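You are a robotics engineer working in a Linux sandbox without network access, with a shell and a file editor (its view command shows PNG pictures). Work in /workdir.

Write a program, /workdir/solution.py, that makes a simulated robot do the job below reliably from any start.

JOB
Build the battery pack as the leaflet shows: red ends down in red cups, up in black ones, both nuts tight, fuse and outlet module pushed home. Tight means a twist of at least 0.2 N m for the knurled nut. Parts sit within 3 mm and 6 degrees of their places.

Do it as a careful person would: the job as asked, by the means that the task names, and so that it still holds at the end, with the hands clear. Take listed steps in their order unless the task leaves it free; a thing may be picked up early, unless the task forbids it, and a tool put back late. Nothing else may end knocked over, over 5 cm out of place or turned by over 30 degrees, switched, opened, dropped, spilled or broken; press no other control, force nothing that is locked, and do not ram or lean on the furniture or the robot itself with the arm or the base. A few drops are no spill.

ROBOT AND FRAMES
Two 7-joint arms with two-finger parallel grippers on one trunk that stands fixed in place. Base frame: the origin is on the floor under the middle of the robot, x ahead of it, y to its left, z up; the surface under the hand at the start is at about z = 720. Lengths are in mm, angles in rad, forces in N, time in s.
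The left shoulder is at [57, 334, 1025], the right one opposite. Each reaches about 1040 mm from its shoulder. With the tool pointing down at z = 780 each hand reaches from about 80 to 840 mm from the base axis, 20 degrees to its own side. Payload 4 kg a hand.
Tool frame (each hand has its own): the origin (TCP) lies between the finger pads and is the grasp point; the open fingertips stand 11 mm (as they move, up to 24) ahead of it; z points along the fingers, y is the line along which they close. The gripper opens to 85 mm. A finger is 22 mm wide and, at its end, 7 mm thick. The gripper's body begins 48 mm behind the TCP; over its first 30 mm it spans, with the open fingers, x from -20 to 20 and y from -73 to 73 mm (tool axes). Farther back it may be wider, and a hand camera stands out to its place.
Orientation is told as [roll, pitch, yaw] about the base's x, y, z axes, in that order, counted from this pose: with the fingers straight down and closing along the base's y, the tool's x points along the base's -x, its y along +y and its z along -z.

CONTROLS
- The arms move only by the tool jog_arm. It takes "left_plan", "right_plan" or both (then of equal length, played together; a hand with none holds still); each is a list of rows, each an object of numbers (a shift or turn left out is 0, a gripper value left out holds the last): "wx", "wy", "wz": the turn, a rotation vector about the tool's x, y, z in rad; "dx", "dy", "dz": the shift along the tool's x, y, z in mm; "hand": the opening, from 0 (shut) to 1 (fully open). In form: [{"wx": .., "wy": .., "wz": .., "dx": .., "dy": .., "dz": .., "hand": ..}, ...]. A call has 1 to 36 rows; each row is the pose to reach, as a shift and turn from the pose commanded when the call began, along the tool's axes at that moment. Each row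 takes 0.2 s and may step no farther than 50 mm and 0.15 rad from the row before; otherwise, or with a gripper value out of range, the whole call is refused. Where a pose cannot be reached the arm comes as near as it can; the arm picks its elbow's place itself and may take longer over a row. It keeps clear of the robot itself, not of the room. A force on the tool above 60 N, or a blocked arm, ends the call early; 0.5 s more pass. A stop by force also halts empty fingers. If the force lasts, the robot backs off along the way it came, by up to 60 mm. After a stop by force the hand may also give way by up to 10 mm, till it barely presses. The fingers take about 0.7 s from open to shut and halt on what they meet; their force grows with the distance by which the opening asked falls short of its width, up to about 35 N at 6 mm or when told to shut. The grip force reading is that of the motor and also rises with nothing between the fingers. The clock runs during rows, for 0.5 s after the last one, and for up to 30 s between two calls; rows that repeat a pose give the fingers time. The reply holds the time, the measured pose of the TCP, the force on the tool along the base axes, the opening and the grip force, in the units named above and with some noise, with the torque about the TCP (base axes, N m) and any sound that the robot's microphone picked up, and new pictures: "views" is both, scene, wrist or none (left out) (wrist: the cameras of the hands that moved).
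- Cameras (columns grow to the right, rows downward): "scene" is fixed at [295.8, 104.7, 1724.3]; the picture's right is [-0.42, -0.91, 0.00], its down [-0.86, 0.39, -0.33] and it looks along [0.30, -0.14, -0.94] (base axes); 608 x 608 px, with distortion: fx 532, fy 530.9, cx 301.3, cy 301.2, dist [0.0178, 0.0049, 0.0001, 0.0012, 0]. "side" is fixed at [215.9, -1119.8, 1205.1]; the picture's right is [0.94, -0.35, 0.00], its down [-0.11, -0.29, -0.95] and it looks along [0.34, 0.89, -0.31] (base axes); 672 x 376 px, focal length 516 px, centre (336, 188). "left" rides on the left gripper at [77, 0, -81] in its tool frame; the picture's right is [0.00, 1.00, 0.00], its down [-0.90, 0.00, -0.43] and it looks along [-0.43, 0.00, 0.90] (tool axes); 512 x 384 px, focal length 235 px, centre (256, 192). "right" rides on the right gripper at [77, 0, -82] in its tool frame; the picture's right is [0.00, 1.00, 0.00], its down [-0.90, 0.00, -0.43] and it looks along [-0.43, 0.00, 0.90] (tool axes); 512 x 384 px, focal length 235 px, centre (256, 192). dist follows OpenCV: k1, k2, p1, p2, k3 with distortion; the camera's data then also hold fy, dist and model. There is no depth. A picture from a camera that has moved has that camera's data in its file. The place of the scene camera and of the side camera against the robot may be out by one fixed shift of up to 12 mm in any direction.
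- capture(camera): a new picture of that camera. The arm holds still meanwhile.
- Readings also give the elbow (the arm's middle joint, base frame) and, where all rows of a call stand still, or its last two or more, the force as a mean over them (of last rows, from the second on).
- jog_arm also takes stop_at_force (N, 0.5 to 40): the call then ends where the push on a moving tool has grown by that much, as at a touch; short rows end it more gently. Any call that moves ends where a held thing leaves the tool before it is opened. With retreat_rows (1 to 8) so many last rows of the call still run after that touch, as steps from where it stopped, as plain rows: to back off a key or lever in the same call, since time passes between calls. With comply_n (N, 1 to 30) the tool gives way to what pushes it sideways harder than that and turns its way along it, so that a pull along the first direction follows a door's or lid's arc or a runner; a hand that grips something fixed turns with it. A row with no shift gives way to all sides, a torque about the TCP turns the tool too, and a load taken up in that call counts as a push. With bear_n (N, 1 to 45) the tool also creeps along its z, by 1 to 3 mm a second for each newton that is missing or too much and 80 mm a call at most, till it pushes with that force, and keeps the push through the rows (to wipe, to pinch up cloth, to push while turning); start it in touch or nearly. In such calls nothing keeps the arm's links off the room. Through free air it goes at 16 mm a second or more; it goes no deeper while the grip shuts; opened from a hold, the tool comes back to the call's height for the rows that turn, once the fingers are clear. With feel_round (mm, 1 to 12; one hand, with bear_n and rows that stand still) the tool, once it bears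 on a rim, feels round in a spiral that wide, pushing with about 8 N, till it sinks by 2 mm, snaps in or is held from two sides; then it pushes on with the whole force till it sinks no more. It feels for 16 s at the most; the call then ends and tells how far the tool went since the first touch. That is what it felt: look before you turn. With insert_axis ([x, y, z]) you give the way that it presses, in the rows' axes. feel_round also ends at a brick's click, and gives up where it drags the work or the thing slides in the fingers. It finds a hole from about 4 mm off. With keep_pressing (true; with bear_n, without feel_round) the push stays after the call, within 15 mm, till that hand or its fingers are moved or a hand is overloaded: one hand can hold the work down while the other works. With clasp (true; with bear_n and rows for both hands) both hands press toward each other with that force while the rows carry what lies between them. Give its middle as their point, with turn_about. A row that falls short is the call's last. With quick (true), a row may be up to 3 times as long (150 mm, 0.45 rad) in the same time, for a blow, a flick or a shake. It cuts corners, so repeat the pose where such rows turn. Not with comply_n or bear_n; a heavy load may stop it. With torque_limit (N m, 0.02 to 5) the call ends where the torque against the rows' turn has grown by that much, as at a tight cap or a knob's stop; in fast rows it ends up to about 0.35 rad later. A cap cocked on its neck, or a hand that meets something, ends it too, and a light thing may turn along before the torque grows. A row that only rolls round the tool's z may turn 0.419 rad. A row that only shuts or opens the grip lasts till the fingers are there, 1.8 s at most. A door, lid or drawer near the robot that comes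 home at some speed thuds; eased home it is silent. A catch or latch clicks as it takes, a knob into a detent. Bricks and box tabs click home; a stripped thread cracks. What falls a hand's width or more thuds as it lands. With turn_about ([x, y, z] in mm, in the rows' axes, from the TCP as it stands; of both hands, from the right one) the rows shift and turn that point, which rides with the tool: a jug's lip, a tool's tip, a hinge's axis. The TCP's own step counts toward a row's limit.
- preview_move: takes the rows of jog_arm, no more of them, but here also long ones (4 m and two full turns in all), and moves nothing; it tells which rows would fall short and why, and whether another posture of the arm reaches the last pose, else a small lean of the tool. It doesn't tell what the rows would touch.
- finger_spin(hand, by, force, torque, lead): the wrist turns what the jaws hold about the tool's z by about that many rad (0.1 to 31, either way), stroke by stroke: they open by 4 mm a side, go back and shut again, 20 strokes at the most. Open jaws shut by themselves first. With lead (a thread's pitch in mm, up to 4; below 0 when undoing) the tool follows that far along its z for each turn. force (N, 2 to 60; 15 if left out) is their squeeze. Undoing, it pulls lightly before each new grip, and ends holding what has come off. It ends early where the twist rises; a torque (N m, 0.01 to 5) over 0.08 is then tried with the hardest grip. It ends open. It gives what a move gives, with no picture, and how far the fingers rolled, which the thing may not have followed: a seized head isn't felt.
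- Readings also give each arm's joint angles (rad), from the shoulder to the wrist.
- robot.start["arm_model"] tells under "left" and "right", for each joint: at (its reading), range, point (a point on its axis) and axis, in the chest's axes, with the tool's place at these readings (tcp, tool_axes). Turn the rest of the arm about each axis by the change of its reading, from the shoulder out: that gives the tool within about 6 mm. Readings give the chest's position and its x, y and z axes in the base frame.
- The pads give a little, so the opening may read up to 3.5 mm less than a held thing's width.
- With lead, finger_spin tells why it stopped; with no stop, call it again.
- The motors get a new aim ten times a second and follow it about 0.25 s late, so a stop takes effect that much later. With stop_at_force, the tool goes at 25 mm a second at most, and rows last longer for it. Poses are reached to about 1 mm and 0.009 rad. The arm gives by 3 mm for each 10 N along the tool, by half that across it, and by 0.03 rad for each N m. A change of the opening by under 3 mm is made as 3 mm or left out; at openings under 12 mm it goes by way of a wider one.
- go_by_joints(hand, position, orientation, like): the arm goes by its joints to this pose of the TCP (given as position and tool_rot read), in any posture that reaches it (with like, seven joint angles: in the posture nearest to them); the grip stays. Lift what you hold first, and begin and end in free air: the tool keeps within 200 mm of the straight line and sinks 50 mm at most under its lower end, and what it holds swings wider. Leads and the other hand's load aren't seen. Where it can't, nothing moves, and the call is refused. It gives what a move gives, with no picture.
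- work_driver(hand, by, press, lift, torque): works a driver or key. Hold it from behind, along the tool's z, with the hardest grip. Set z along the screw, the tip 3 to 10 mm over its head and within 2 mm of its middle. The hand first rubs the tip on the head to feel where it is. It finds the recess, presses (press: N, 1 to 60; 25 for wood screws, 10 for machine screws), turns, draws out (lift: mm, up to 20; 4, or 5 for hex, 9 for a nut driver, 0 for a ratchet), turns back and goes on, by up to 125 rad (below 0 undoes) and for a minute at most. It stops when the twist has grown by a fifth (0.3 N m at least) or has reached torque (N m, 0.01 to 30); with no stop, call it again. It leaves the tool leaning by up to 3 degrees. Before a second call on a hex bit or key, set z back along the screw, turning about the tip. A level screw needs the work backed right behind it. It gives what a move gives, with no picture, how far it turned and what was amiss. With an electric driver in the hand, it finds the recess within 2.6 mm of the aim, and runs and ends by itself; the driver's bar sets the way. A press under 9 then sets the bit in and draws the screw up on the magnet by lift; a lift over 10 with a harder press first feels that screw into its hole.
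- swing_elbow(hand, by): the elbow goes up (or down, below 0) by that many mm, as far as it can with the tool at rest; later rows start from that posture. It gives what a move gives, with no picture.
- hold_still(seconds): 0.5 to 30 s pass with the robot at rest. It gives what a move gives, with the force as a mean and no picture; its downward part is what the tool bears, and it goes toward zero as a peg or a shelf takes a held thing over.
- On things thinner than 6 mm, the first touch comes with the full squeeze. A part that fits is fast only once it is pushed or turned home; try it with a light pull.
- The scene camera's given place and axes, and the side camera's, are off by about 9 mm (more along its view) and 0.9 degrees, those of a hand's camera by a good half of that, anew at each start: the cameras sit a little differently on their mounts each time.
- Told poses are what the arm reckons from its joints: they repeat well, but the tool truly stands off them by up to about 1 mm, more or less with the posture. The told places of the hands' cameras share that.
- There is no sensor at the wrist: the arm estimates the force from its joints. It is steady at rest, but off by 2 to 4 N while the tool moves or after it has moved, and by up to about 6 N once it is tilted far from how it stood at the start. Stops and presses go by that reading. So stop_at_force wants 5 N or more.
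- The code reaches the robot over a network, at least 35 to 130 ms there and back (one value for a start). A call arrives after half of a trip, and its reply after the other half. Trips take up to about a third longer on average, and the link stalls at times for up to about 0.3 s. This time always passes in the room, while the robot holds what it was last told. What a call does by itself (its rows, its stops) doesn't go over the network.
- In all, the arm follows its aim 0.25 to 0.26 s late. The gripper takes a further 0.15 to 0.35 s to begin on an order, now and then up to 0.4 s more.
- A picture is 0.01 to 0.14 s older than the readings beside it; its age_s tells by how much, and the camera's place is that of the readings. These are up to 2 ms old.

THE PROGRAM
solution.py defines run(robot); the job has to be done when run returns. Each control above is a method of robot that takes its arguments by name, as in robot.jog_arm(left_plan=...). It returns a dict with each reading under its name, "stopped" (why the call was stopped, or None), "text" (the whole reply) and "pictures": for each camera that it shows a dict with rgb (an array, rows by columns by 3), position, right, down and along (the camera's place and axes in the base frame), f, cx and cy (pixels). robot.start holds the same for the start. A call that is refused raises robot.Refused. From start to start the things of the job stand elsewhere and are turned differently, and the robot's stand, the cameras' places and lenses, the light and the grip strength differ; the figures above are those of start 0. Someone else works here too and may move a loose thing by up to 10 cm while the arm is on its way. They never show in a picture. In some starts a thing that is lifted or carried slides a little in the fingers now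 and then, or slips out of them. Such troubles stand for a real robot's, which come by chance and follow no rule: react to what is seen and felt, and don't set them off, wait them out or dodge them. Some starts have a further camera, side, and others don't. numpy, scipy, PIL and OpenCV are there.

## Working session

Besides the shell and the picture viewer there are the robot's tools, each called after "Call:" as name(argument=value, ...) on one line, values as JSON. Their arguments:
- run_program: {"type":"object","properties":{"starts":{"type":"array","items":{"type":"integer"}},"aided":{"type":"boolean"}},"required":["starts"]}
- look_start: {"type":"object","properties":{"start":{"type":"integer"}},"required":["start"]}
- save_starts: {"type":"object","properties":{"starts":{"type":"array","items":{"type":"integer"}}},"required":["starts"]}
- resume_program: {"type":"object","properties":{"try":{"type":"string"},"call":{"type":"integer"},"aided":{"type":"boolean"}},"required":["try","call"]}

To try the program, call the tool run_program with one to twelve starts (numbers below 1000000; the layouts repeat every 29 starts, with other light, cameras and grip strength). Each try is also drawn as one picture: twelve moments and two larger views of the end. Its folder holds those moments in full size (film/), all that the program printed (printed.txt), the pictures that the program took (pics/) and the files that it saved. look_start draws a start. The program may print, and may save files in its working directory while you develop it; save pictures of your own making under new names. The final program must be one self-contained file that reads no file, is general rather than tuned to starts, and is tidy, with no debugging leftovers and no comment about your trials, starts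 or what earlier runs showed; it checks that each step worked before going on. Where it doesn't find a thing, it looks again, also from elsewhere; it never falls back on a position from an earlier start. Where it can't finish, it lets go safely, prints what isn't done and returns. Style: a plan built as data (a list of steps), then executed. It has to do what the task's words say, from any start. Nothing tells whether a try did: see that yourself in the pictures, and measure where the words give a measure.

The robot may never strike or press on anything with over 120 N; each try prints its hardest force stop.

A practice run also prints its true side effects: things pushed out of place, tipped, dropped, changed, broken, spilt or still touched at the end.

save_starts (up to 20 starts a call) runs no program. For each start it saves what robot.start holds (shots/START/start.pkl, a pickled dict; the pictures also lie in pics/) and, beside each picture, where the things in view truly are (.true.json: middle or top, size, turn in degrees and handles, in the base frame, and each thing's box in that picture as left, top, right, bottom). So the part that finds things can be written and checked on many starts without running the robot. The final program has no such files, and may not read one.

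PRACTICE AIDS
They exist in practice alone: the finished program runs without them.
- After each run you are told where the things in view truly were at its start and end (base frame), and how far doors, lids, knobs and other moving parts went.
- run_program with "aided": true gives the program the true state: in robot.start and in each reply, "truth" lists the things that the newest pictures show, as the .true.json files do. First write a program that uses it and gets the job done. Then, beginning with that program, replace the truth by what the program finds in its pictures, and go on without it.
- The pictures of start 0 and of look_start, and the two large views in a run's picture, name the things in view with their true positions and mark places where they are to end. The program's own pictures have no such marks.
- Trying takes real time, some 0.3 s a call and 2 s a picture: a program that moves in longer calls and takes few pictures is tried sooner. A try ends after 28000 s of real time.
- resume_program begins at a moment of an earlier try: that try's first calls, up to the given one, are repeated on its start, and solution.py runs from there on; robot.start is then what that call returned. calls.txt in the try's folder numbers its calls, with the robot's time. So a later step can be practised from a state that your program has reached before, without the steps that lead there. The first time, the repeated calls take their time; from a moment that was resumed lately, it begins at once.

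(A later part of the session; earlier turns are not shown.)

```bash
cd /workdir; cat src/10_geometry.py src/50_arms.py
```

```text
import contextlib
import functools
import itertools
from collections import namedtuple

import cv2
import numpy as np
from scipy import ndimage
from scipy.spatial.transform import Rotation

# ---------------------------------------------------------------------------
# Geometry. Poses are 4 x 4 matrices; lengths are in mm.
# ---------------------------------------------------------------------------

X, Y, Z = np.eye(3)
norm = np.linalg.norm
inv = np.linalg.inv


def unit(v):
    return np.asarray(v, float) / (norm(v, axis=-1, keepdims=True) + 1e-12)


def pose(position=(0, 0, 0), axes=None):
    T = np.eye(4)
    T[:3, 3] = position
    if axes is not None:
        T[:3, :3] = axes
    return T


def shift(x=0.0, y=0.0, z=0.0):
    return pose((x, y, z))


def twist(v):
    """The pose with shift v[:3] and rotation vector v[3:]."""
    return pose(v[:3], cv2.Rodrigues(np.array(v[3:], float))[0])


def untwist(T):
    return np.r_[T[:3, 3], Rotation.from_matrix(T[:3, :3]).as_rotvec()]


def turn(axis, degrees):
    return twist(np.r_[0, 0, 0, unit(axis) * np.radians(degrees)])


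def about(point, T):
    """The motion T, taken about a point instead of the origin."""
    return pose(point) @ T @ pose(-np.asarray(point, float))


def apply(T, points):
    return np.asarray(points, float) @ T[:3, :3].T + T[:3, 3]


def angle(a, b):
    return float(np.degrees(np.arccos(np.clip(unit(a) @ unit(b), -1, 1))))


def gap(A, B):
    """Distance (mm) and angle (degrees) between two poses."""
    v = untwist(inv(A) @ B)
    return norm(v[:3]), np.degrees(norm(v[3:]))


def aligning(a, b):
    """The least turn that takes direction a to direction b."""
    axis = np.cross(a, b)
    return turn(axis if norm(axis) > 1e-6 else np.cross(a, [0.3, 0.5, 0.8]), angle(a, b))


def between(A, B, shares, extra=0):
    """Poses on the way from A to B: z swings the shortest way, and the roll about it takes `extra` more turns."""
    relative = inv(A) @ B
    swing = aligning(Z, relative[:3, 2])
    rolled = inv(swing) @ relative
    swing, roll = untwist(swing)[3:], np.degrees(np.arctan2(rolled[1, 0], rolled[0, 0])) + 360 * extra
    return np.array([A @ twist(share * np.r_[relative[:3, 3], swing]) @ turn(Z, share * roll) for share in shares])


def spaced(low, high, step):
    """Middles of equal pieces, about `step` long, of a span."""
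    n = max(1, int(round((high - low) / step)))
    return low + (np.arange(n) + 0.5) * (high - low) / n


def grid(*spans):
    """Every combination of one value from each span, as rows."""
    return np.stack(np.meshgrid(*spans, indexing="ij"), -1).reshape(-1, len(spans)).astype(float)


def ramp(value, low, high):
    """0 at `low`, 1 at `high`, and level beyond them."""
    return np.clip((value - low) / (high - low), 0, 1)


Solid = namedtuple("Solid", "round frame half colour")


def box(x, y, length, width, low, high, colour=None):
    return Solid(False, shift(x, y, (low + high) / 2), np.array([length, width, high - low]) / 2, colour)


def cylinder(x, y, radius, low, high, colour=None):
    return Solid(True, shift(x, y, (low + high) / 2), np.array([radius, radius, (high - low) / 2]), colour)


def moved(T, solids):
    return [s._replace(frame=T @ s.frame) for s in solids]


class Solids:
    """A set of boxes and cylinders that answers distance and line-of-sight questions."""

    def __init__(self, solids):
        self.items = list(solids)
        frames = np.array([s.frame for s in self.items]).reshape(-1, 4, 4)
        self.axes, self.centres = frames[:, :3, :3], frames[:, :3, 3]
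        self.half = np.array([s.half for s in self.items]).reshape(-1, 3)
        self.round = np.array([s.round for s in self.items], bool)
        self.extent = np.einsum("mij,mj->mi", np.abs(self.axes), self.half)

    def bounds(self):
        return (self.centres - self.extent).min(0), (self.centres + self.extent).max(0)

    def near(self, low, high):
        return np.flatnonzero(((self.centres + self.extent > low) & (self.centres - self.extent < high)).all(1))

    def local(self, points, which):
        return (points[None] - self.centres[which, None]) @ self.axes[which]

    def distance(self, points, cap=15.0):
        """Signed distance from each point to the nearest solid, `cap` at most."""
        least = np.full(len(points), float(cap))
        if not len(points):
            return least
        for i in self.near(points.min(0) - cap, points.max(0) + cap):
            close = np.flatnonzero((np.abs(points - self.centres[i]) < self.extent[i] + cap).all(1))
            q = np.abs((points[close] - self.centres[i]) @ self.axes[i])
            if self.round[i]:
                q = np.c_[np.hypot(q[:, 0], q[:, 1]) - self.half[i, 0], q[:, 2] - self.half[i, 2]]
            else:
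                q = q - self.half[i]
            least[close] = np.minimum(least[close], norm(np.maximum(q, 0), axis=1) + np.minimum(q.max(1), 0))
        return least

    def hides(self, points, eye, grow=0.0):
        """Which points have a solid (grown by `grow`) between themselves and the eye."""
        if not len(points):
            return np.zeros(0, bool)
        which = self.near(np.minimum(points.min(0), eye) - 5, np.maximum(points.max(0), eye) + 5)
        start = self.local(points, which)
        ray = self.local(eye[None], which) - start
        ray[np.abs(ray) < 1e-9] = 1e-9
        half = np.maximum(self.half[which, None] + grow, 1e-3)
        a, b = (-half - start) / ray, (half - start) / ray
        enter, leave = np.minimum(a, b).max(2), np.maximum(a, b).min(2)
        square = (ray[..., :2] ** 2).sum(2)
        middle = -(ray[..., :2] * start[..., :2]).sum(2) / square
        spread = middle ** 2 - ((start[..., :2] ** 2).sum(2) - half[..., 0] ** 2) / square
        spread = np.sign(spread) * np.sqrt(np.abs(spread))
        is_round = self.round[which, None]
        enter = np.where(is_round, np.maximum(enter, middle - spread), enter)
        leave = np.where(is_round, np.minimum(leave, middle + spread), leave)
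        return (np.maximum(enter, 0) < np.minimum(leave, 1)).any(0)


def circle(radius, z=0.0, step=2.0):
    """Rows of point, tangent and inward direction round a level circle."""
    a = spaced(0, 2 * np.pi, min(step / radius, 0.6))
    c, s, o = np.cos(a), np.sin(a), np.zeros_like(a)
    return np.c_[radius * c, radius * s, z + o, -s, c, o, -c, -s, o]


def line(a, b, inward, step=2.0):
    """Rows of point, tangent and inward direction along a line."""
    a, b = np.array(a, float), np.array(b, float)
    length = norm(b - a)
    trim = min(1.0, length / 4)
    t = spaced(trim, length - trim, max(step, length / 40))[:, None]
    return np.c_[a + t * unit(b - a), 0 * t + unit(b - a), 0 * t + unit(inward)]


def carried(T, rows):
    """Rows of a point and some directions, moved by T."""
    out = (rows.reshape(-1, 3) @ T[:3, :3].T).reshape(rows.shape)
    out[:, :3] += T[:3, 3]
    return out


def solid_edges(solid):
    """The edges of a solid, one array of rows for each."""
    h = solid.half
    if solid.round:
        edges = [circle(h[0], z) for z in (-h[2], h[2])]
        for rows in edges:
            rows[:, 6:] = unit(-rows[:, :3] / h ** 2)
    else:
        corners = [np.array(c) for c in itertools.product((-1, 1), repeat=3)]
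        edges = [line(a * h, b * h, -a - b) for a, b in itertools.combinations(corners, 2) if (a != b).sum() == 1]
    return [carried(solid.frame, rows) for rows in edges]


def solid_flanks(solid, eye):
    """The two straight outlines that a cylinder shows to an eye."""
    x, y, _ = (eye - solid.frame[:3, 3]) @ solid.frame[:3, :3]
    radius, _, half = solid.half
    if np.hypot(x, y) < 1.05 * radius:
        return []
    turns = np.arctan2(y, x) + np.array([-1, 1]) * np.arccos(radius / np.hypot(x, y))
    feet = radius * np.c_[np.cos(turns), np.sin(turns), [0, 0]]
    return [carried(solid.frame, line(foot - half * Z, foot + half * Z, -foot)) for foot in feet]


def solid_skin(solid, step):
    """Rows of point and outward normal, spread over the surface of a solid."""
    h, rows = solid.half, []
    if solid.round:
        ring = circle(h[0], 0, step)[:, :3]
        rows += [np.c_[ring + z * Z, ring / h[0]] for z in spaced(-h[2], h[2], step)]
        disc = np.vstack([circle(r, 0, step)[:, :3] for r in spaced(0, h[0], step)])
        rows += [np.c_[disc + side * h[2] * Z, 0 * disc + side * Z] for side in (-1, 1)]
    else:
        for k, side in itertools.product(range(3), (-1, 1)):
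            points = grid(*([side * h[k]] if i == k else spaced(-h[i], h[i], step) for i in range(3)))
            rows.append(np.c_[points, 0 * points + side * np.eye(3)[k]])
    return carried(solid.frame, np.vstack(rows))


def solid_hull(solid, step):
    """Points on the surface of a solid, its edges and corners among them."""
    spans = [np.linspace(-h, h, int(np.ceil(2 * h / step)) + 1) for h in solid.half]
    if solid.round:
        ring = circle(solid.half[0], 0, step)[:, :3]
        points = np.vstack([ring + z * Z for z in spans[2]] + [ring / 2 + z * Z for z in spans[2][[0, -1]]])
    else:
        points = grid(*spans)
        points = points[(np.abs(points) > solid.half - 1e-6).any(1)]
    return apply(solid.frame, points)


# ---------------------------------------------------------------------------
# The arms, and moving them.
# ---------------------------------------------------------------------------

DOWN = turn(Y, 180)
FULL_OPENING = 85.0
REACH = 729.0
ROW_SHIFT, ROW_TURN = 65.0, 13.0
CRUISE = TABLE_HEIGHT + MAT_THICKNESS + CELL.high[2] + 14
HAND_BALLS = np.array([[0, 0, 5, 30], [0, 0, -50, 70], [0, 0, -120, 60], [80, 0, -120, 50], [0, 0, -210, 55], [0, 0, -300, 55]])


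class Trouble(Exception):
    """A move or a check went wrong; the step may be tried again."""


def facing(heading, tilt):
    """A tool that leans from straight down toward a heading, with its camera on that side."""
    return turn(Z, heading) @ turn(Y, -tilt) @ DOWN @ turn(Z, 180)


def camera_pose(picture):
    axes = np.c_[picture["right"], picture["down"], picture["along"]]
    return pose(picture["position"], Rotation.from_matrix(axes).as_matrix())


def signed_angle(a, b, axis):
    return np.arctan2((np.cross(a, b) * axis).sum(-1), (a * b).sum(-1))


class Arm:
    """One arm: its build, its readings, the pose that it was last told, and what it holds."""

    def __init__(self, name, start):
        self.name, self.side = name, 1 if name == "left" else -1
        self.error, self.load, self.width, self.checks = np.eye(4), None, None, 0
        self.read(start)
        self.aim = self.told
        self.told_mount = inv(self.told) @ camera_pose(start["pictures"][name])
        self.mount = Mount(self.told_mount)
        model, straight, points = start["arm_model"][name], np.eye(4), []
        for at, point, axis in zip(model["at"], model["point"], model["axis"]):
            points.append(apply(straight, point))
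            straight = straight @ about(point, turn(axis, -np.degrees(at)))
        chest = pose(start["chest position"], np.transpose(start["chest axes"]))
        self.shoulder = apply(chest, np.r_[points[0][:2], points[1][2]])
        self.upper, self.fore, self.hand = np.diff([p[2] for p in points[1::2] + [apply(straight, model["tcp"])]])

    def read(self, reply):
        axes = Rotation.from_euler("xyz", reply[self.name + "_tool_rot"]).as_matrix()
        self.told = pose(reply[self.name + "_position"], axes) @ DOWN
        self.opening, self.force = reply[self.name + "_opening"], np.array(reply[self.name + "_force"])
        self.joints = np.array(reply[self.name + "_joint angles"])

    @property
    def tool(self):
        """Where the tool truly stands, going by the last look."""
        return self.told @ self.error

    @property
    def target(self):
        """Where the tool is truly held to."""
        return self.aim @ self.error

    def spans(self, tools):
        """From the shoulder to the wrist, for some tool poses."""
        return tools[..., :3, 3] - self.hand * tools[..., :3, 2] - self.shoulder

    def posture(self, tools):
        """With the elbow up: the wrist's distance, its bend, and the turns of the joints before and after the bend."""
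        span = self.spans(tools)
        distance, out = norm(span, axis=-1), unit(span)
        along = (self.upper ** 2 - self.fore ** 2 + distance[..., None] ** 2) / (2 * distance[..., None])
        hinge = unit(np.cross(Z, out))
        forearm = unit(span - along * out - np.sqrt(np.maximum(self.upper ** 2 - along ** 2, 0)) * np.cross(out, hinge))
        pointing = tools[..., :3, 2]
        bend = unit(np.cross(forearm, pointing))
        bend *= np.where((bend * hinge).sum(-1, keepdims=True) < -0.5, -1, 1)
        return (distance, signed_angle(forearm, pointing, bend),
                signed_angle(hinge, bend, forearm), signed_angle(-bend, tools[..., :3, 1], pointing))

    def joint_angles(self, tool):
        """The joint angles for a tool pose, with the elbow up."""
        (x, y, z), (distance, bend, before, after) = self.spans(tool), self.posture(tool)
        at_shoulder, at_wrist = (np.arccos(np.clip((a * a + distance ** 2 - b * b) / (2 * a * distance), -1, 1))
                                 for a, b in ((self.upper, self.fore), (self.fore, self.upper)))
        return np.array([-self.side * np.arctan2(y, x), np.arccos(z / distance) - at_shoulder, 0,
                         at_shoulder + at_wrist, self.side * before, bend, self.side * after]).tolist()

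    def strain(self, tools, reserve=0):
        """What it costs to take each tool pose: infinite where the arm cannot, or not with some mm in reserve."""
        distance, bend, _, roll = self.posture(tools)
        distance, bend, roll = distance + reserve, np.abs(bend) + reserve / 200, np.abs(roll) + reserve / 200
        cost = 0.6 * ramp(distance, 695, REACH) ** 2 + 0.1 * roll + 1.5 * ramp(roll, 1.9, 2.7) + 2 * ramp(bend, 1.7, 2.0)
        cost += 2.5 * ramp(-self.side * (self.spans(tools) + self.shoulder)[..., 1], 0, 250)
        return np.where((distance < REACH) & (distance > 320) & (roll < 2.75) & (bend < 2.0), cost, np.inf)

    def within_reach(self, tool):
        """The tool pose, leant about its TCP as far as the arm needs it."""
        inward = self.shoulder - tool[:3, 3]
        most = (inward @ inward + self.hand ** 2 - REACH ** 2) / (2 * norm(inward) * self.hand)
        lean = angle(-tool[:3, 2], inward) - np.degrees(np.arccos(np.clip(most, -1, 1)))
        return about(tool[:3, 3], turn(np.cross(-tool[:3, 2], inward), max(lean, 0))) @ tool

    def windings(self, goal):
        """The extra turns with which the tool can roll to a pose, the one that suits the last joint first."""
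        def last_joint(extra):
            _, _, before, after = self.posture(between(self.target, goal, np.linspace(0, 1, 25), extra))
            total = np.unwrap(before + after)
            return abs(self.side * (self.joints[4] + self.joints[6]) + total[-1] - total[0] - before[-1])

        return sorted((0, 1, -1), key=last_joint)[:2]

    def bulk(self, opening):
        """Points on the hand and its load, in the tool frame."""
        load = [apply(self.load.pose, self.load.shape.hull[::3])] if self.load else []
        return np.vstack([*hand_points(2 * round(opening / 2)), *load])

    def looking_at(self, point, distance, attitude):
        """The pose of a tool in that attitude whose camera looks at a point from that distance."""
        return self.within_reach(pose(point - apply(attitude @ self.told_mount, distance * Z)) @ attitude)

    @property
    def rest(self):
        return shift(450, self.side * 470, 980) @ facing(-self.side * 20, 0)


def stretch(A, B, most_shift, most_turn=6.0, extra=0):
    """Row poses from A to B."""
    fine = between(A, B, np.linspace(0, 1, 5), extra)
    distance, degrees = np.sum([gap(a, b) for a, b in zip(fine, fine[1:])], 0)
    count = max(1, int(np.ceil(max(distance / most_shift, degrees / most_turn))))
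    return list(between(A, B, np.arange(1, count + 1) / count, extra))


def nearest_approach(paths):
    """How near two hands come on paths of equal length."""
    a, b = (np.array([apply(tool, HAND_BALLS[:, :3]) for tool in path]) for path in paths)
    return (norm(a[:, :, None] - b[:, None], axis=-1) - HAND_BALLS[:, 3] - HAND_BALLS[:, 3:]).min()


class Body:
    """Both arms, and all calls to the robot."""

    def __init__(self, robot):
        self.robot, self.arms = robot, [Arm(name, robot.start) for name in ("left", "right")]

    @property
    def holder(self):
        return next((arm for arm in self.arms if arm.load), None)

    def other(self, arm):
        return self.arms[arm is self.arms[0]]

    def call(self, control, **arguments):
        try:
            reply = getattr(self.robot, control)(**arguments)
        except self.robot.Refused as refusal:
            raise Trouble(f"{control} was refused: {refusal}") from None
        if "left_position" in reply:
            for arm in self.arms:
                arm.read(reply)
        return reply

    def work(self, arm, control, **arguments):
        """Calls a control that moves an arm to a pose of its own choosing."""
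        reply = self.call(control, hand=arm.name, **arguments)
        arm.aim = arm.told
        return reply

    @staticmethod
    def rows(arm, path, openings=()):
        rows, before = [], np.zeros(3)
        for tool, opening in itertools.zip_longest(path, openings):
            move = untwist(inv(arm.aim) @ tool @ inv(arm.error))
            move[3:] = before = min((move[3:], move[3:] - 2 * np.pi * unit(move[3:])), key=lambda w: norm(w - before))
            rows.append(dict(zip(("dx", "dy", "dz", "wx", "wy", "wz"), move.tolist())))
            if opening is not None:
                rows[-1]["hand"] = float(np.clip(opening / FULL_OPENING, 0, 1))
        return rows

    def play(self, paths, openings=None, **options):
        """Moves the arms through row poses. With options, the caller expects a touch; else a stop is trouble."""
        free, openings = not set(options) - {"quick"}, openings or {}
        while True:
            plans = {arm: self.rows(arm, path, openings.get(arm, ())) for arm, path in paths.items()}
            turned = np.max([[norm([row["wx"], row["wy"], row["wz"]]) for row in plan] for plan in plans.values()], 0)
            count = int(min([36, len(turned), *np.flatnonzero(turned > 3.6)]))
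            reply = self.call("jog_arm", **{arm.name + "_plan": plan[:count] for arm, plan in plans.items()}, **options)
            for arm, path in paths.items():
                wanted = path[count - 1] @ inv(arm.error)
                astray = reply["stopped"] or "bear_n" in options or free and max(gap(wanted, arm.told)) > 3
                arm.aim = arm.told if astray else between(wanted, arm.told, [0.4 * free])[0]
            for arm in self.arms:
                if arm.load and arm.opening < arm.width - 5.5:
                    arm.load = None
                    raise Trouble("the part slipped out of the fingers")
            if free and reply["stopped"]:
                raise Trouble(reply["stopped"])
            if reply["stopped"] or count == len(turned):
                return reply
            paths = {arm: path[count:] for arm, path in paths.items()}
            openings = {arm: values[count:] for arm, values in openings.items()}

    def glide(self, arm, goal, step=30.0, **options):
        """A short, straight move."""
        return self.play({arm: stretch(arm.target, goal, step)}, **options)

    def rise(self, arm, *heights):
        self.play({arm: [arm.within_reach(shift(z=height) @ arm.target) for height in heights]})

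    def grip(self, arm, opening):
        self.call("jog_arm", **{arm.name + "_plan": [{"hand": float(np.clip(opening / FULL_OPENING, 0, 1))}]})

    def look(self, arm):
        picture = self.call("capture", camera=arm.name)["pictures"][arm.name]
        return View(picture, arm.mount, arm.told, arm.opening)

    @staticmethod
    def course(arm, goal, opening, relief, extra):
        """Row poses and openings that take a hand up, over all that is in the way, and down to a pose."""
        start, opening = arm.target, arm.opening if opening is None else opening
        over = between(start, goal, np.linspace(0, 1, 31), extra)
        rises = relief.excess(over, arm.bulk(max(opening, arm.opening)), 16) + 16
        if norm(goal[:2, 3] - start[:2, 3]) > 25:
            rises = np.maximum(rises, CRUISE - (arm.bulk(opening) @ over[:, 2, :3].T).min(0) - over[:, 2, 3])
        level = (over[:, 2, 3] + rises)[rises > 0].max(initial=0)
        first, last = (shift(z=max(level - tool[2, 3], 0)) @ tool for tool in (start, goal))
        up = stretch(start, first, 40) if first[2, 3] > start[2, 3] else []
        if up and gap(start, up[0])[0] > 15:
            up.insert(0, shift(z=8) @ start)
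        down = stretch(last, goal, 40) if last[2, 3] > goal[2, 3] else []
        path = up + stretch(first, last, ROW_SHIFT, ROW_TURN, extra) + down
        openings = [None] * len(up) + [None if arm.load else opening] * (len(path) - len(up))
        return [arm.within_reach(tool) for tool in path], openings

    def travel(self, goals, relief):
        """Takes hands to poses in free air; `goals` has a pose and an opening for each. An idle hand makes way."""
        goals = dict(goals)
        arm, other = next(iter(goals)), self.other(next(iter(goals)))
        if other not in goals:
            path = between(arm.target, goals[arm][0], np.linspace(0, 1, 9))
            if nearest_approach([path, [other.target] * 9]) < 130 and gap(other.target, other.rest)[0] > 10:
                goals[other] = other.rest, None
        for extras in itertools.product(*(each.windings(goal) for each, (goal, _) in goals.items())):
            courses = {each: self.course(each, *goals[each], relief, extra) for each, extra in zip(goals, extras)}
            paths, openings = self.timed(courses)
            thinned = {each: path[::-1][::1 + len(path) // 37][::-1] for each, path in paths.items()}
            preview = self.call("preview_move", **{each.name + "_plan": self.rows(each, thinned[each]) for each in paths})
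            if "fall short" not in preview["text"]:
                self.play(paths, openings, quick=True)
                break
        else:
            for each in reversed(goals):
                self.detour(each, *goals[each], relief)
        for each, (goal, opening) in goals.items():
            if max(gap(each.tool, each.within_reach(goal))) > 6:
                raise Trouble(f"the {each.name} hand did not get there")
            if opening is not None and abs(each.opening - opening) > 3:
                self.grip(each, opening)

    @staticmethod
    def timed(courses):
        """Paths and openings of equal length, in which the first hand waits for as long as the other is in its way."""
        options = []
        for wait in range(0, 2 + len(list(courses.values())[-1][0]) if len(courses) > 1 else 1, 2):
            waits = dict(zip(courses, (wait, 0)))
            length = max(waits[arm] + len(path) for arm, (path, _) in courses.items())
            paths = {arm: ([arm.target] * waits[arm] + path + path[-1:] * length)[:length] for arm, (path, _) in courses.items()}
            openings = {arm: ([None] * waits[arm] + values + [None] * length)[:length] for arm, (_, values) in courses.items()}
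            options.append((min(nearest_approach(paths.values()), 40) - wait if len(paths) > 1 else 0, paths, openings))
        return max(options, key=lambda option: option[0])[1:]

    def detour(self, arm, goal, opening, relief):
        """Goes to a pose by the joints, well above everything, where rows cannot get there."""
        level = max(relief.excess(tool[None], arm.bulk(FULL_OPENING), 120)[0] + tool[2, 3] for tool in (arm.target, goal))
        first, last = (arm.within_reach(shift(z=np.clip(level + 70 - tool[2, 3], 0, 170)) @ tool) for tool in (arm.target, goal))
        self.play({arm: [arm.within_reach(tool) for tool in stretch(arm.target, shift(z=first[2, 3] - arm.target[2, 3]) @ arm.target, 30)]})
        self.work(arm, "go_by_joints", position=last[:3, 3].tolist(), like=arm.joint_angles(last),
                  orientation=Rotation.from_matrix((last @ DOWN)[:3, :3]).as_euler("xyz").tolist())
        if opening is not None:
            self.grip(arm, opening)
        self.glide(arm, arm.within_reach(goal))
```

```bash
cd /workdir; cat src/40_scene.py; cat dev/probe.py
```

```text
# ---------------------------------------------------------------------------
# The scene: where everything is, as far as the pictures have shown it.
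# ---------------------------------------------------------------------------

LEAFLET = Shape("leaflet", [box(1, 0, 2, 420, 0, 297, "white")], step=20)
LARGE_PARTS = (BASE, HOLDER, BOARD)
COLOURED_PARTS = (CELL,) * 8 + (RED_LINK, BLUE_LINK, BLACK_LINK, FUSE)
PALE_PARTS = (SLEEVE, SLEEVE, NUT, NUT, OUTLET)
PARTS = LARGE_PARTS + COLOURED_PARTS + PALE_PARTS
STAND_HEIGHT = 8.0
CREDIBLE = 0.4
VIEW_ERROR = np.array([0.6, 0.6, 0.4, 0.04, 0.04, 0.04])
FLAT, LOOSE, PLAY = (4, 4, 0, 0, 0, 10), (4, 4, 4, 6, 6, 10), (0.25, 0.25, 0.1, 0.1, 0.1, 0.15)
GRIPPED, SLID = (0.4, 0.5, 0.25, 0.3, 0.6, 0.4), (2, 0.5, 2, 0.3, 3, 0.4)
OFFERED, ARM_TO_ARM = (1.5, 1.5, 1.5, 0.4, 0.4, 0.4), (0.8, 0.8, 0.8, 0.1, 0.1, 0.1)


def sight_fingers(mount, views):
    """Shifts a camera on its mount until the hand's pads lie where its pictures show them."""
    traces = [Trace(view, Thing(pad_outlines(view.opening)), carried_along=True) for view in views]
    for spans in ((either_way(12, 1.5), either_way(12, 1), either_way(24, 1.5)), (either_way(2, 0.5),) * 3):
        trials = motions(np.eye(4), *spans, [0], [0], [0])
        scores = sum(trace.rate(trace.view.tool @ trials @ inv(trace.view.tool)) for trace in traces[:2])
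        mount.pose = inv(trials[scores.argmax()]) @ mount.pose
    adjust(traces, [Freedom([mount], mount.pose, [5, 5, 5, 0.05, 0.05, 0.05])], [2, 1.5])
    for view in views:
        view.cover_hand()
    return traces


def fit(thing, views, others, flat):
    """Fits a guess to the views, `flat` on its floor or in any attitude. Returns its merit."""
    shape = thing.shape
    traces = traces_of(thing, views, others, 4)
    if not traces:
        return 0.0
    near, swing = either_way(3, 1.5), np.degrees(2 / shape.radius) * np.arange(-2, 3)
    climb(thing, traces, motions(pose(thing.middle), either_way(10, 2.5), either_way(10, 2.5), [0], [0], [0], [0]))
    upright = shape.fold == ROUND and abs(thing.pose[2, 2]) > 0.95
    climb(thing, traces, motions(pose(thing.middle), near, near, [0] if flat else near, [0], [0], [0] if upright else swing))
    if not flat:
        climb(thing, traces, motions(pose(thing.middle), [0], [0], near, 1.5 * swing, 1.5 * swing, [0]))
    freedom = Freedom([thing], pose(thing.middle), FLAT if flat else LOOSE)
    adjust(traces, [freedom], [3, 2, 2])
    traces = traces_of(thing, views, others, 4)
    adjust(traces, [freedom], [1.5])
    return merit(agreement(traces))


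class Scene:
    """The mat, the leaflet and the parts whose places are known."""

    def __init__(self):
        self.mat, self.fixtures, self.things, self.pack = None, [], [], []

    def solids(self, *but):
        return self.fixtures + [solid for thing in self.things if thing not in but for solid in thing.solids]

    @property
    def loose(self):
        return [thing for thing in self.things if thing not in self.pack]

    def one(self, shape):
        return next((thing for thing in self.things if thing.shape is shape), None)

    def over_pack(self, thing):
        """Whether a thing lies on the pack, or leans over its base."""
        hull = apply(inv(self.pack[0].pose) @ thing.pose, thing.shape.hull)
        return (np.abs(hull[:, :2]) < BASE.high[:2] - 3).all(1).any()

    def floor(self, points):
        """The height of the mat or the table under some points."""
        on_mat = (np.abs(apply(inv(self.mat.pose), points)[..., :2]) < MAT.high[:2] + 4).all(-1)
        return TABLE_HEIGHT + MAT_THICKNESS * on_mat

    @staticmethod
    def find_mat(views):
        for guess, *_ in Volume(views, (400, -700, 732), (950, 700, 732), 6).guesses(MAT, 1):
            mat = Thing(MAT, shift(z=TABLE_HEIGHT - guess[2, 3]) @ guess @ turn(Z, 0 if guess[0, 0] > 0 else 180))
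            for across, along, swing in ((18, 0, 3), (0, 210, 0), (9, 9, 1.5), (0, 120, 0), (6, 6, 1)):
                traces = traces_of(mat, views, None, len(views))
                climb(mat, traces, motions(
                    mat.pose, either_way(across, 3), either_way(along, 3), [0], [0], [0], either_way(swing, 0.5)))
            return mat
        return None

    def find_leaflet(self, views):
        """The solids of the leaflet, which leans back from its foot behind the mat."""
        edge, middle = self.mat.middle[0] + MAT.high[0], self.mat.middle[1]
        volume = Volume(views, (edge + 10, middle - 550, 720.5), (edge + 320, middle + 550, 720.5), 2.5)
        for foot, *_ in volume.guesses(LEAFLET_FOOT, 1):
            foot = foot @ turn(Z, 0 if foot[0, 0] > 0 else 180) @ shift(-4)
            leaflet = Thing(LEAFLET, foot @ turn(Y, 22))
            traces = traces_of(leaflet, views, None, 10)
            climb(leaflet, traces, motions(
                foot, either_way(4, 1), either_way(12, 3), [0], [0], either_way(9, 1.5), either_way(1, 0.5)))
            adjust(traces, [Freedom([leaflet], foot, [3, 10, 0, 0, 5, 1])], [5, 4, 3, 2])
            return moved(leaflet.pose, [box(10, 0, 20, 424, z, z + 12) for z in range(0, 300, 12)])
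        return []

    def calibrate(self, views, pad_traces, rounds):
        """Fits the errors of the views, the things and, given traces of the pads, the cameras' mounts to one another.

        Each round is a reach in pixels and the share of its usual error that a view may have.
        """
        traces = [trace for thing in [self.mat] + self.things for trace in traces_of(
            thing, views, Solids(self.solids(thing)[len(self.fixtures):]), 12 if thing.shape.radius > 60 else 4)]
        mounts = {trace.view.mount for trace in pad_traces}
        freedoms = [Freedom([mount], mount.pose, [3, 3, 3, 0.6, 0.6, 0.6]) for mount in mounts]
        groups = [[thing] for thing in [self.mat] + self.loose] + [self.pack] * bool(self.pack)
        freedoms += [Freedom(group, pose(group[0].middle), LOOSE if group[0].askew else FLAT) for group in groups]
        for reach, share in rounds:
            errors = [Freedom([view.error], np.eye(4), share * VIEW_ERROR, view.error.pose) for view in views]
            adjust(traces + pad_traces, freedoms + errors, [reach])

    def missing(self, shapes, held=()):
        left = list(shapes)
        for thing in self.things + list(held):
            if thing.shape in left:
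                left.remove(thing.shape)
        return left

    def detect(self, views, shapes, low, high, spare, anywhere):
        """Adds those of the shapes that the views show in a block of space: flat on the floor, or `anywhere` in it."""
        volume = Volume(views, low, high, 3.5, self.solids()[1:], self.floor)
        others, found, wanted = Solids(self.solids()), [], list(shapes)
        for shape in dict.fromkeys(shapes):
            for group in volume.guesses(shape, shapes.count(shape) + spare, None if anywhere else self.floor):
                guesses = [Thing(shape, guess) for guess in group]
                scores = [fit(guess, views, others, not anywhere) for guess in guesses]
                found.append((max(scores), guesses[int(np.argmax(scores))]))
        for score, thing in sorted(found, key=lambda entry: -entry[0]):
            if thing.shape in wanted and score > CREDIBLE / 2:
                others, loose = Solids(self.solids()), Thing(thing.shape, thing.pose)
                better = fit(loose, views, others, False)
                thing.askew = anywhere or better > score + 0.1 and self.propped(loose)
                if thing.askew:
                    score, thing.pose = better, loose.pose
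                if score > CREDIBLE and others.distance(apply(thing.pose, thing.shape.core)).min() > -1.5:
                    wanted.remove(thing.shape)
                    self.things.append(thing)
        return wanted

    def propped(self, thing):
        """Whether it could be resting on more than one floor."""
        hull = apply(thing.pose, thing.shape.hull)
        edge = np.abs(np.abs(apply(inv(self.mat.pose), hull)[:, :2]) - MAT.high[:2]).min()
        return edge < 3 or Solids(self.solids(thing)[1:]).distance(hull).min() < 3

    def seek(self, views, shapes, low, high):
        """Detects shapes with ever more effort. Returns those that stay missing."""
        for spare, anywhere in ((2, False), (8, False), (6, True)):
            if shapes:
                shapes = self.detect(views, shapes, low, np.add(high, 90 * anywhere * Z), spare, anywhere)
        return shapes

    def level(self, thing):
        """Sets a thing that was fitted in any attitude flat on the mat or on a stand, if it all but lies so."""
        place = about(thing.pose[:3, 3], aligning(thing.pose[:3, 2], Z)) @ thing.pose
        for rise in self.floor(thing.middle) + np.array([0, STAND_HEIGHT]) - place[2, 3]:
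            if abs(rise) < 2.5 and angle(thing.pose[:3, 2], Z) < 1.5:
                thing.pose, thing.askew = shift(z=rise) @ place, False

    def set_up(self, views):
        """Finds the mat and the leaflet. Returns the traces of the pads, by which the cameras' mounts are fitted."""
        pad_traces = [trace for mount in {view.mount for view in views}
                      for trace in sight_fingers(mount, [view for view in views if view.mount is mount])]
        self.mat = self.find_mat(views)
        if self.mat:
            self.calibrate(views, pad_traces, [(5, 0.02), (5, 0.02), (4, 0.05), (3, 0.1)])
            self.fixtures = self.mat.solids + self.find_leaflet(views)
        return pad_traces

    def review(self, views):
        """Forgets the loose things that new views do not bear out, and finds the pack again."""
        self.calibrate(views, [], [(3, 0.4), (2, 0.5)])
        for thing in self.loose:
            if fit(thing, views, Solids(self.solids(thing)), not thing.askew) < CREDIBLE:
                self.things.remove(thing)
        if self.pack:
            base = self.pack[0]
            whole = Shape("pack", [solid for thing in self.pack for solid in moved(thing.seat, thing.shape.solids)], fold=1, step=6)
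            others, found = Solids(self.solids(*self.pack)), [Thing(whole, base.pose)]
            scores = [fit(found[0], views, others, True)]
            if scores[0] < CREDIBLE:
                volume = Volume(views, base.middle - [230, 230, 53], base.middle + [230, 230, 70], 4, others.items[1:], self.floor)
                found += [Thing(whole, guess) for group in volume.guesses(whole, 2, self.floor) for guess in group]
                scores += [fit(guess, views, others, True) for guess in found[1:]]
            base.pose = found[int(np.argmax(scores))].pose
            self.tidy_pack()

    def take_in(self, views, held):
        """Builds or renews the scene from views of the whole mat. The parts in the hands are not sought."""
        pad_traces = []
        if self.mat:
            self.review(views)
        else:
            pad_traces = self.set_up(views)
        if not self.mat:
            return
        x, y, _ = self.mat.middle
        if self.missing(LARGE_PARTS, held):
            self.detect(views, self.missing(LARGE_PARTS, held), (x - 190, y - 460, 737), (x + 230, y + 460, 762), 1, True)
            self.calibrate(views, pad_traces, [(4, 0.05), (3, 0.1), (3, 0.2), (2, 0.4)])
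            for thing in self.loose:
                if thing.shape in LARGE_PARTS and thing.askew:
                    self.level(thing)
                    if not thing.askew and thing.pose[2, 3] > self.floor(thing.middle) + 4:
                        self.fixtures += moved(shift(z=-STAND_HEIGHT) @ thing.pose, [box(0, 0, 50, 140, 0, 7.5)])
        if not self.pack and self.one(BASE):
            self.join(self.one(BASE), np.eye(4))
        for shapes in (COLOURED_PARTS, PALE_PARTS):
            self.seek(views, self.missing(shapes, held), (x - 182, y - 470, 723), (x + 270, y + 480, 779))
        self.calibrate(views, pad_traces, [(2, 0.4), (2, 0.5), (1.5, 0.5)])

    def join(self, thing, seat):
        """Makes a thing a part of the pack, at a pose in the frame of the pack's base."""
        thing.seat = seat
        self.pack.append(thing)

    def tidy_pack(self):
        for thing in self.pack[1:]:
            thing.pose = self.pack[0].pose @ thing.seat

    def follow(self, view, things, hiding=()):
        """Corrects the pose of some things, as one but for their play, from a new view. Returns its merit."""
        def traces():
            made = [Trace(view, thing, Solids(self.solids(thing) + list(hiding))) for thing in things]
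            return [trace for trace in made if len(trace.rows) >= 10]

        self.tidy_pack()
        frame, seen = pose(np.mean([thing.middle for thing in things], 0)), traces()
        if not seen:
            return 0.0
        near, swing = either_way(6, 1.5), either_way(2, 1) * 40 / max(40, things[0].shape.radius)
        trials = motions(frame, near, near, [0], [0], [0], swing)
        scores = sum(len(trace.rows) * trace.rate(trials) for trace in seen)
        if scores.max() > 1.15 * scores[len(scores) // 2]:
            for thing in things:
                thing.pose = trials[scores.argmax()] @ thing.pose
            seen = traces()
        freedoms = [Freedom([view.error], np.eye(4), VIEW_ERROR), Freedom(things, frame, LOOSE if things[0].askew else FLAT)]
        freedoms += [Freedom([thing], pose(thing.middle), PLAY) for thing in things[1:]]
        adjust(seen, freedoms, [3, 2, 1.5, 1.5])
        return merit(np.average([trace.agreement() for trace in seen], 0, [len(trace.rows) for trace in seen]))

    def fit_load(self, views, load):
        """Fits a held part to the view of its own hand, and to any from the other hand.

        Returns a merit and a pose in the tool frame for each of two cases: it lies as it was gripped, or it has slid.
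        """
        hand, opening, outside = views[0].hand, views[0].opening, views[1:]
        frame, gripped = hand @ shift(z=fingertip(opening) - 8), hand @ load.gripped
        others = Solids(self.solids() + moved(hand, gripper(opening)[:11] if outside else []))

        def traces(guess):
            for view in views:
                trace = Trace(view, guess, others)
                if len(trace.rows) >= 8:
                    yield trace

        def settle(start, spread):
            guess = Thing(load.shape, start)
            errors = [Freedom([view.error], np.eye(4), ARM_TO_ARM) for view in outside]
            adjust(list(traces(guess)), [Freedom([guess], frame, spread)] + errors, [2 + len(outside), 1.5, 1.5])
            score = sum(merit(trace.agreement()) for trace in traces(guess)) / len(views)
            for view in outside:
                view.error.pose = np.eye(4)
            return score, inv(hand) @ guess.pose

        spans = either_way(10, 1), [0], either_way(12, 1), [0], either_way(20, 2), [0]
        slides, trials, slid = grid(*spans) / [8, 1, 12, 1, 12, 1], motions(frame, *spans), []
        ratings = sum(trace.rate(trials) for trace in traces(Thing(load.shape, gripped))) * (1 - 0.1 * norm(slides, axis=1))
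        for _ in range(3 * len(views)):
            i = ratings.argmax()
            ratings[norm(slides - slides[i], axis=1) < 0.3] = 0
            score, place = settle(trials[i] @ gripped, SLID)
            slid.append((score - 0.05 * norm(slides[i]), place))
        return settle(gripped, GRIPPED), max(slid, key=lambda case: case[0])

    def bears_out(self, view, thing, exactly):
        """Whether a view shows a thing where it is thought to be, exactly or roughly; None where it cannot tell."""
        trace = Trace(view, thing, Solids(self.solids(thing)))
        if trace.share < 0.4 or len(trace.rows) < 15:
            return None
        edges, colours = trace.agreement()
        return bool(edges > 0.27 if exactly else merit((edges, colours)) > 0.12 or colours > 0.6)

    def gone(self, view):
        """The loose things that a view should show well, and does not."""
        for thing in self.loose:
            local = apply(inv(view.frame), thing.middle)
            if norm(local) < 330 and local[2] > 0.7 * norm(local) and self.bears_out(view, thing, False) is False:
                yield thing


# ===== development probe =====
import pickle, time, os, traceback, builtins, base64, zlib
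np.set_printoptions(precision=2, suppress=True, linewidth=220)
LOG = open('log.txt', 'w')
def log(*a):
    LOG.write(' '.join(map(str, a)) + '\n'); LOG.flush()
def print(*a):
    log('!!', *a); builtins.print(*a)
SH = {s.name: s for s in PARTS}
P = dict(n=0, clock=0, pic=None, k=0, b=None)
def tw(T):
    v = untwist(T); return np.r_[v[:3], np.degrees(v[3:])].round(2)
def dump_state(b):
    S = b.scene
    if not S.mat: return None
    th = lambda t: (t.shape.name, t.pose, t.askew, t.gripped, t.seat)
    return dict(n=P['n'], mat=S.mat.pose, fixtures=[tuple(f) for f in S.fixtures], things=[th(t) for t in S.things],
                pack=[S.things.index(t) for t in S.pack], fitted={k: S.things.index(t) for k, t in b.fitted.items() if t in S.things}, stale=b.stale, done=set(b.done),
                arms=[dict(mount=a.mount.pose, gain=a.mount.gain, aim=a.aim, told=a.told, error=a.error, load=th(a.load) if a.load else None, width=a.width, opening=a.opening) for a in b.body.arms])
def restore(b, d, told=False):
    S = b.scene
    def th(e):
        t = Thing(SH[e[0]], e[1]); t.askew, t.gripped, t.seat = e[2:]; return t
    S.mat = Thing(MAT, d['mat']); S.fixtures = [Solid(*f) for f in d['fixtures']]; S.things = [th(e) for e in d['things']]
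    S.pack = [S.things[i] for i in d['pack']]; b.fitted = {k: S.things[i] for k, i in d['fitted'].items()}; b.stale = d['stale']; b.done = set(d['done']); P['n'] = d['n']
    for a, e in zip(b.body.arms, d['arms']):
        a.mount.gain = e['gain']; a.mount.pose, a.aim, a.error, a.width = e['mount'], e['aim'], e['error'], e['width']; a.load = th(e['load']) if e['load'] else None
        if told: a.told, a.opening = e['told'], e['opening']
def wrap(cls, name):
    def deco(f):
        old = getattr(cls, name)
        setattr(cls, name, lambda *a, **k: f(old, *a, **k))
    return deco
def save(name, obj):
    with open(name, 'ab') as f: pickle.dump(obj, f)
@wrap(Body, 'call')
def _(old, self, control, **k):
    before = {a: a.told for a in self.arms}; P['n'] += 1
    try: r = old(self, control, **k)
    except Trouble as e: log('   #%d' % P['n'], control, 'REFUSED', e); raise
    if control == 'capture':
        P['pic'] = r['pictures'][k['camera']]; return r
    if control == 'preview_move':
        if 'fall short' in r['text']: log('   preview', r['text'][:300])
        return r
    P['clock'] = r['clock']
    opts = {x: (np.round(y, 2).tolist() if not isinstance(y, (str, bool)) else y) for x, y in k.items() if not x.endswith('_plan')}
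    out = '   #%d t%.1f %s %s' % (P['n'], r['clock'], control[:11], opts or '')
    for a in self.arms:
        rows = k.get(a.name + '_plan')
        if rows or k.get('hand') == a.name:
            err = ''
            if rows:
                w = a.aim @ twist([rows[-1].get(x, 0) for x in ('dx', 'dy', 'dz', 'wx', 'wy', 'wz')])
                err = 'r%d e%s/%.2f' % (len(rows), (a.told[:3, 3] - w[:3, 3]).round(1), gap(w, a.told)[1])
            out += ' %s %s %s F%s o%.1f' % (a.name[0].upper(), a.told[:3, 3].round(1), err, a.force, a.opening)
            if k.get('quick'): out += ' q7 %.1f' % a.joints[6]
    log(out)
    extra = {x: r[x] for x in r if not x.startswith(('left', 'right', 'chest', 'stopped')) and x not in ('text', 'clock', 'pictures')}
    if extra or (r['stopped'] and 'as was asked' not in r['stopped']) or 'reach' in r['text']:
        log('      >', (r['stopped'] or '').split(';')[0][:150], extra, 'REACH' if 'reach' in r['text'] else '')
    elif r['stopped']: log('      > touch')
    return r
@wrap(Body, 'look')
def _(old, self, arm):
    v = old(self, arm); v.rgb = P['pic']['rgb']; P['k'] += 1; v.k = P['k']; P['view'] = v
    pic = dict(P['pic']); pic['rgb'] = cv2.imencode('.png', v.rgb)[1]
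    save('views.pkl', dict(k=v.k, n=P['n'], arm=arm.name, pic=pic, tool=v.tool, opening=v.opening, state=dump_state(P['b'])))
    return v
def overlay(view, traces, label):
    im = cv2.resize(view.rgb, None, fx=2, fy=2, interpolation=cv2.INTER_CUBIC)
    for t in traces:
        for q in (t.laid()[1] + .5) * 2 - .5:
            x, y = int(round(q[0])), int(round(q[1]))
            if 0 < x < 1024 and 0 < y < 768: im[y, x] = (0, 255, 255) if t.carried_along else (255, 0, 255)
    cv2.putText(im, label, (5, 22), 0, 0.7, (255, 255, 0), 2)
    cv2.imwrite('g%03d.jpg' % view.k, im[..., ::-1], [1, 92])
@wrap(Scene, 'follow')
def _(old, self, view, things, *a, **k):
    p = things[0].pose; m = old(self, view, things, *a, **k)
    log('   v%d follow %s merit %.2f moved %s %.2f err %s' % (view.k, things[0].shape.name, m, (things[0].pose[:3, 3] - p[:3, 3]).round(2), gap(p, things[0].pose)[1], tw(view.error.pose)[:3])); return m
@wrap(Scene, 'fit_load')
def _(old, self, views, load):
    g = load.gripped; near, far = old(self, views, load); f = shift(z=fingertip(views[0].opening) - 8); off = lambda p: tw(inv(f) @ p @ inv(g) @ f)[[0, 1, 2, 4]]
    log('   v%d %s %s merit %.2f off %s' % (views[0].k, 'EXAM' if views[1:] else 'load', load.shape.name, near[0], off(near[1])), 'far %.2f %s' % (far[0], off(far[1])) if far[0] > near[0] + .03 or views[1:] else '')
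    if views[1:]:
        t = Thing(load.shape, views[0].hand @ (far if far[0] > near[0] + .04 else near)[1])
        for v in views: overlay(v, [Trace(v, t, Solids(moved(views[0].hand, gripper(views[0].opening)[:11])))], '%d exam' % v.k)
    return near, far
@wrap(Builder, 'glance')
def _(old, self, arm, things, *a, **k):
    try: return old(self, arm, things, *a, **k)
    finally:
        v = P['view']; hid = moved(v.hand @ arm.load.pose, arm.load.shape.solids) if arm.load else []
        tr = [Trace(v, t, Solids(self.scene.solids(t) + hid)) for t in things] + ([Trace(v, arm.load, Solids(self.scene.solids()), True)] if arm.load else [])
        overlay(v, [t for t in tr if len(t.rows)], '%d %s' % (v.k, P.get('step', '')))
@wrap(Router, 'next_move')
def _(old, self, *a):
    t = time.process_time(); m = old(self, *a)
    if m.kind: log(' MOVE', m.kind, m.arm.name, 'cost %.1f' % m.cost, m.tool[:3, 3].round(1), 'z', m.tool[:3, 2], 'y', m.tool[:3, 1], m.width, '%.1fs' % (time.process_time() - t))
    return m
@wrap(Builder, 'advance')
def _(old, self, step):
    if P.get('step') != step.name: log('STEP', step.name, 't%.0f' % P['clock'], 'call', P['n'])
    P['step'] = step.name; save('states.pkl', dump_state(self)); return old(self, step)
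@wrap(Builder, 'take_stock')
def _(old, self):
    old(self); S = self.scene
    log('STOCK missing', [s.name for s in S.missing(PARTS, [a.load for a in self.body.arms if a.load])], ' '.join('%s%s%s' % (t.shape.name[:4], t.middle.round().astype(int), '' if t.pose[2, 2] > .99 else '/%.0f' % angle(t.pose[:3, 2], Z)) for t in S.loose))
    if P.get('hook'): P.pop('hook')(self)
@wrap(Builder, '__init__')
def _(old, self, robot):
    if RESUME:
        start0, state = pickle.loads(zlib.decompress(base64.b64decode(RESUME)))
        class R0: start = start0
        old(self, R0); self.body.robot = robot
        restore(self, state, True)
        if 'left_position' in robot.start:
            for a in self.body.arms: a.read(robot.start)
    else:
        old(self, robot)
        st = dict(robot.start); st['pictures'] = {c: {x: y for x, y in p.items() if x != 'rgb'} for c, p in st['pictures'].items()}; P['start'] = st
    save('start.pkl', P.get('start') or start0)
    P['b'] = self
_run = run
def run(robot):
    global PLAN
    s = PRINTS.get(tuple(robot.start.get('left_position', ())) + tuple(robot.start.get('right_position', ())))
    log('start', s, os.path.exists('/workdir/src'))
    try: experiment(s, robot)
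    except Exception: log(traceback.format_exc()); builtins.print(traceback.format_exc()[-900:])
    log('END t%.0f calls %d' % (P['clock'], P['n'])); builtins.print('END t%.0f calls %d' % (P['clock'], P['n']))
def only(*names):
    PLAN[:] = [st for st in PLAN if any(st.name.startswith(n) for n in names)]
def experiment(s, robot): _run(robot)
RESUME = None
_miss = Builder.miss
def miss(arm, tool):
    m = _miss(arm, tool); log('   miss %.2f' % m, tw(inv(pose(tool[:3, 3])) @ arm.tool @ inv(tool) @ pose(tool[:3, 3]))); return m
Builder.miss = staticmethod(miss)
@wrap(Builder, 'sink')
def _(old, self, arm, level, *a):
    p = arm.tool; h = old(self, arm, level, *a); log('   sink h %.1f drift %s' % (h, (arm.tool - p)[:2, 3].round(1))); return h
@wrap(Scene, 'bears_out')
def _(old, self, view, thing, exactly):
    r = old(self, view, thing, exactly)
    if r is False or thing in self.pack:
        t = Trace(view, thing, Solids(self.solids(thing))); log('   v%d bears %s %s share %.2f' % (view.k, thing.shape.name, r, t.share), t.agreement() if len(t.rows) else '', thing.middle.round())
    return r
@wrap(Builder, 'take_hold')
def _(old, self, arm, thing, place, width):
    if arm is not None and self.body.other(arm).load: log('   offered moved', (place[:3, 3] - (self.body.other(arm).tool @ thing.pose)[:3, 3]).round(2))
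    return old(self, arm, thing, place, width)
```

```bash
cd /workdir; cat dev/ed.py; grep -n "NUT\b" src/20_shapes.py | head; sed -n '/^NUT = /,/^[A-Z_]* = /p' src/20_shapes.py; cat dev/lg.sh dev/f.sh; nproc; ls runs | tail -8
```

```text
def sub(f,a,b,n=1):
    p=f if f.startswith('/') else '/workdir/src/'+f; s=open(p).read(); assert s.count(a)>=1,(f,a); assert n!=1 or s.count(a)==1,(f,a,s.count(a)); open(p,'w').write(s.replace(a,b))
def span(f,a,b,new):
    p=f if f.startswith('/') else '/workdir/src/'+f; s=open(p).read(); i=s.index(a); j=s.index(b,i) if b else len(s); open(p,'w').write(s[:i]+new+s[j:])
125:NUT = Shape(
NUT = Shape(
    "nut", [cylinder(0, 0, 7, 0, 3), cylinder(0, 0, 13, 3, 15, "knurl")],
    [bore(0, 0, z, 3, "metal") for z in (0, 15)],
    rests=(UPRIGHT, UPSIDE_DOWN, ON_SIDE), fold=ROUND, step=2, handle=1,
)
FUSE = Shape(
#!/bin/bash
# lg.sh run from to : compact log between two patterns
sed -n "/$2/,/$3/p" /workdir/runs/$1/log.txt | sed -e "s/{'quick': True}/q/; s/jog_arm //; s/{'stop_at_force': \([0-9.]*\)}/sf\1/; s/  */ /g; s/\[ /[/g; s/'//g; s/the right tool went since the first touch/went/; s/the left tool went since the first touch/went/" | cut -c1-${4:-190}
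#!/bin/bash
# drop routine lines
grep -v "follow base\|  *miss\| q [LR]\| r3 .*o[0-9.]*$" | sed 's/ e\[[^]]*\]\/[0-9.]*//; s/finger_spin {hand: [a-z]*, /spin {/'
2
009_start3
009_start4
010_start0
010_start13
010_start3
010_start4
011_start0
012_start0
```

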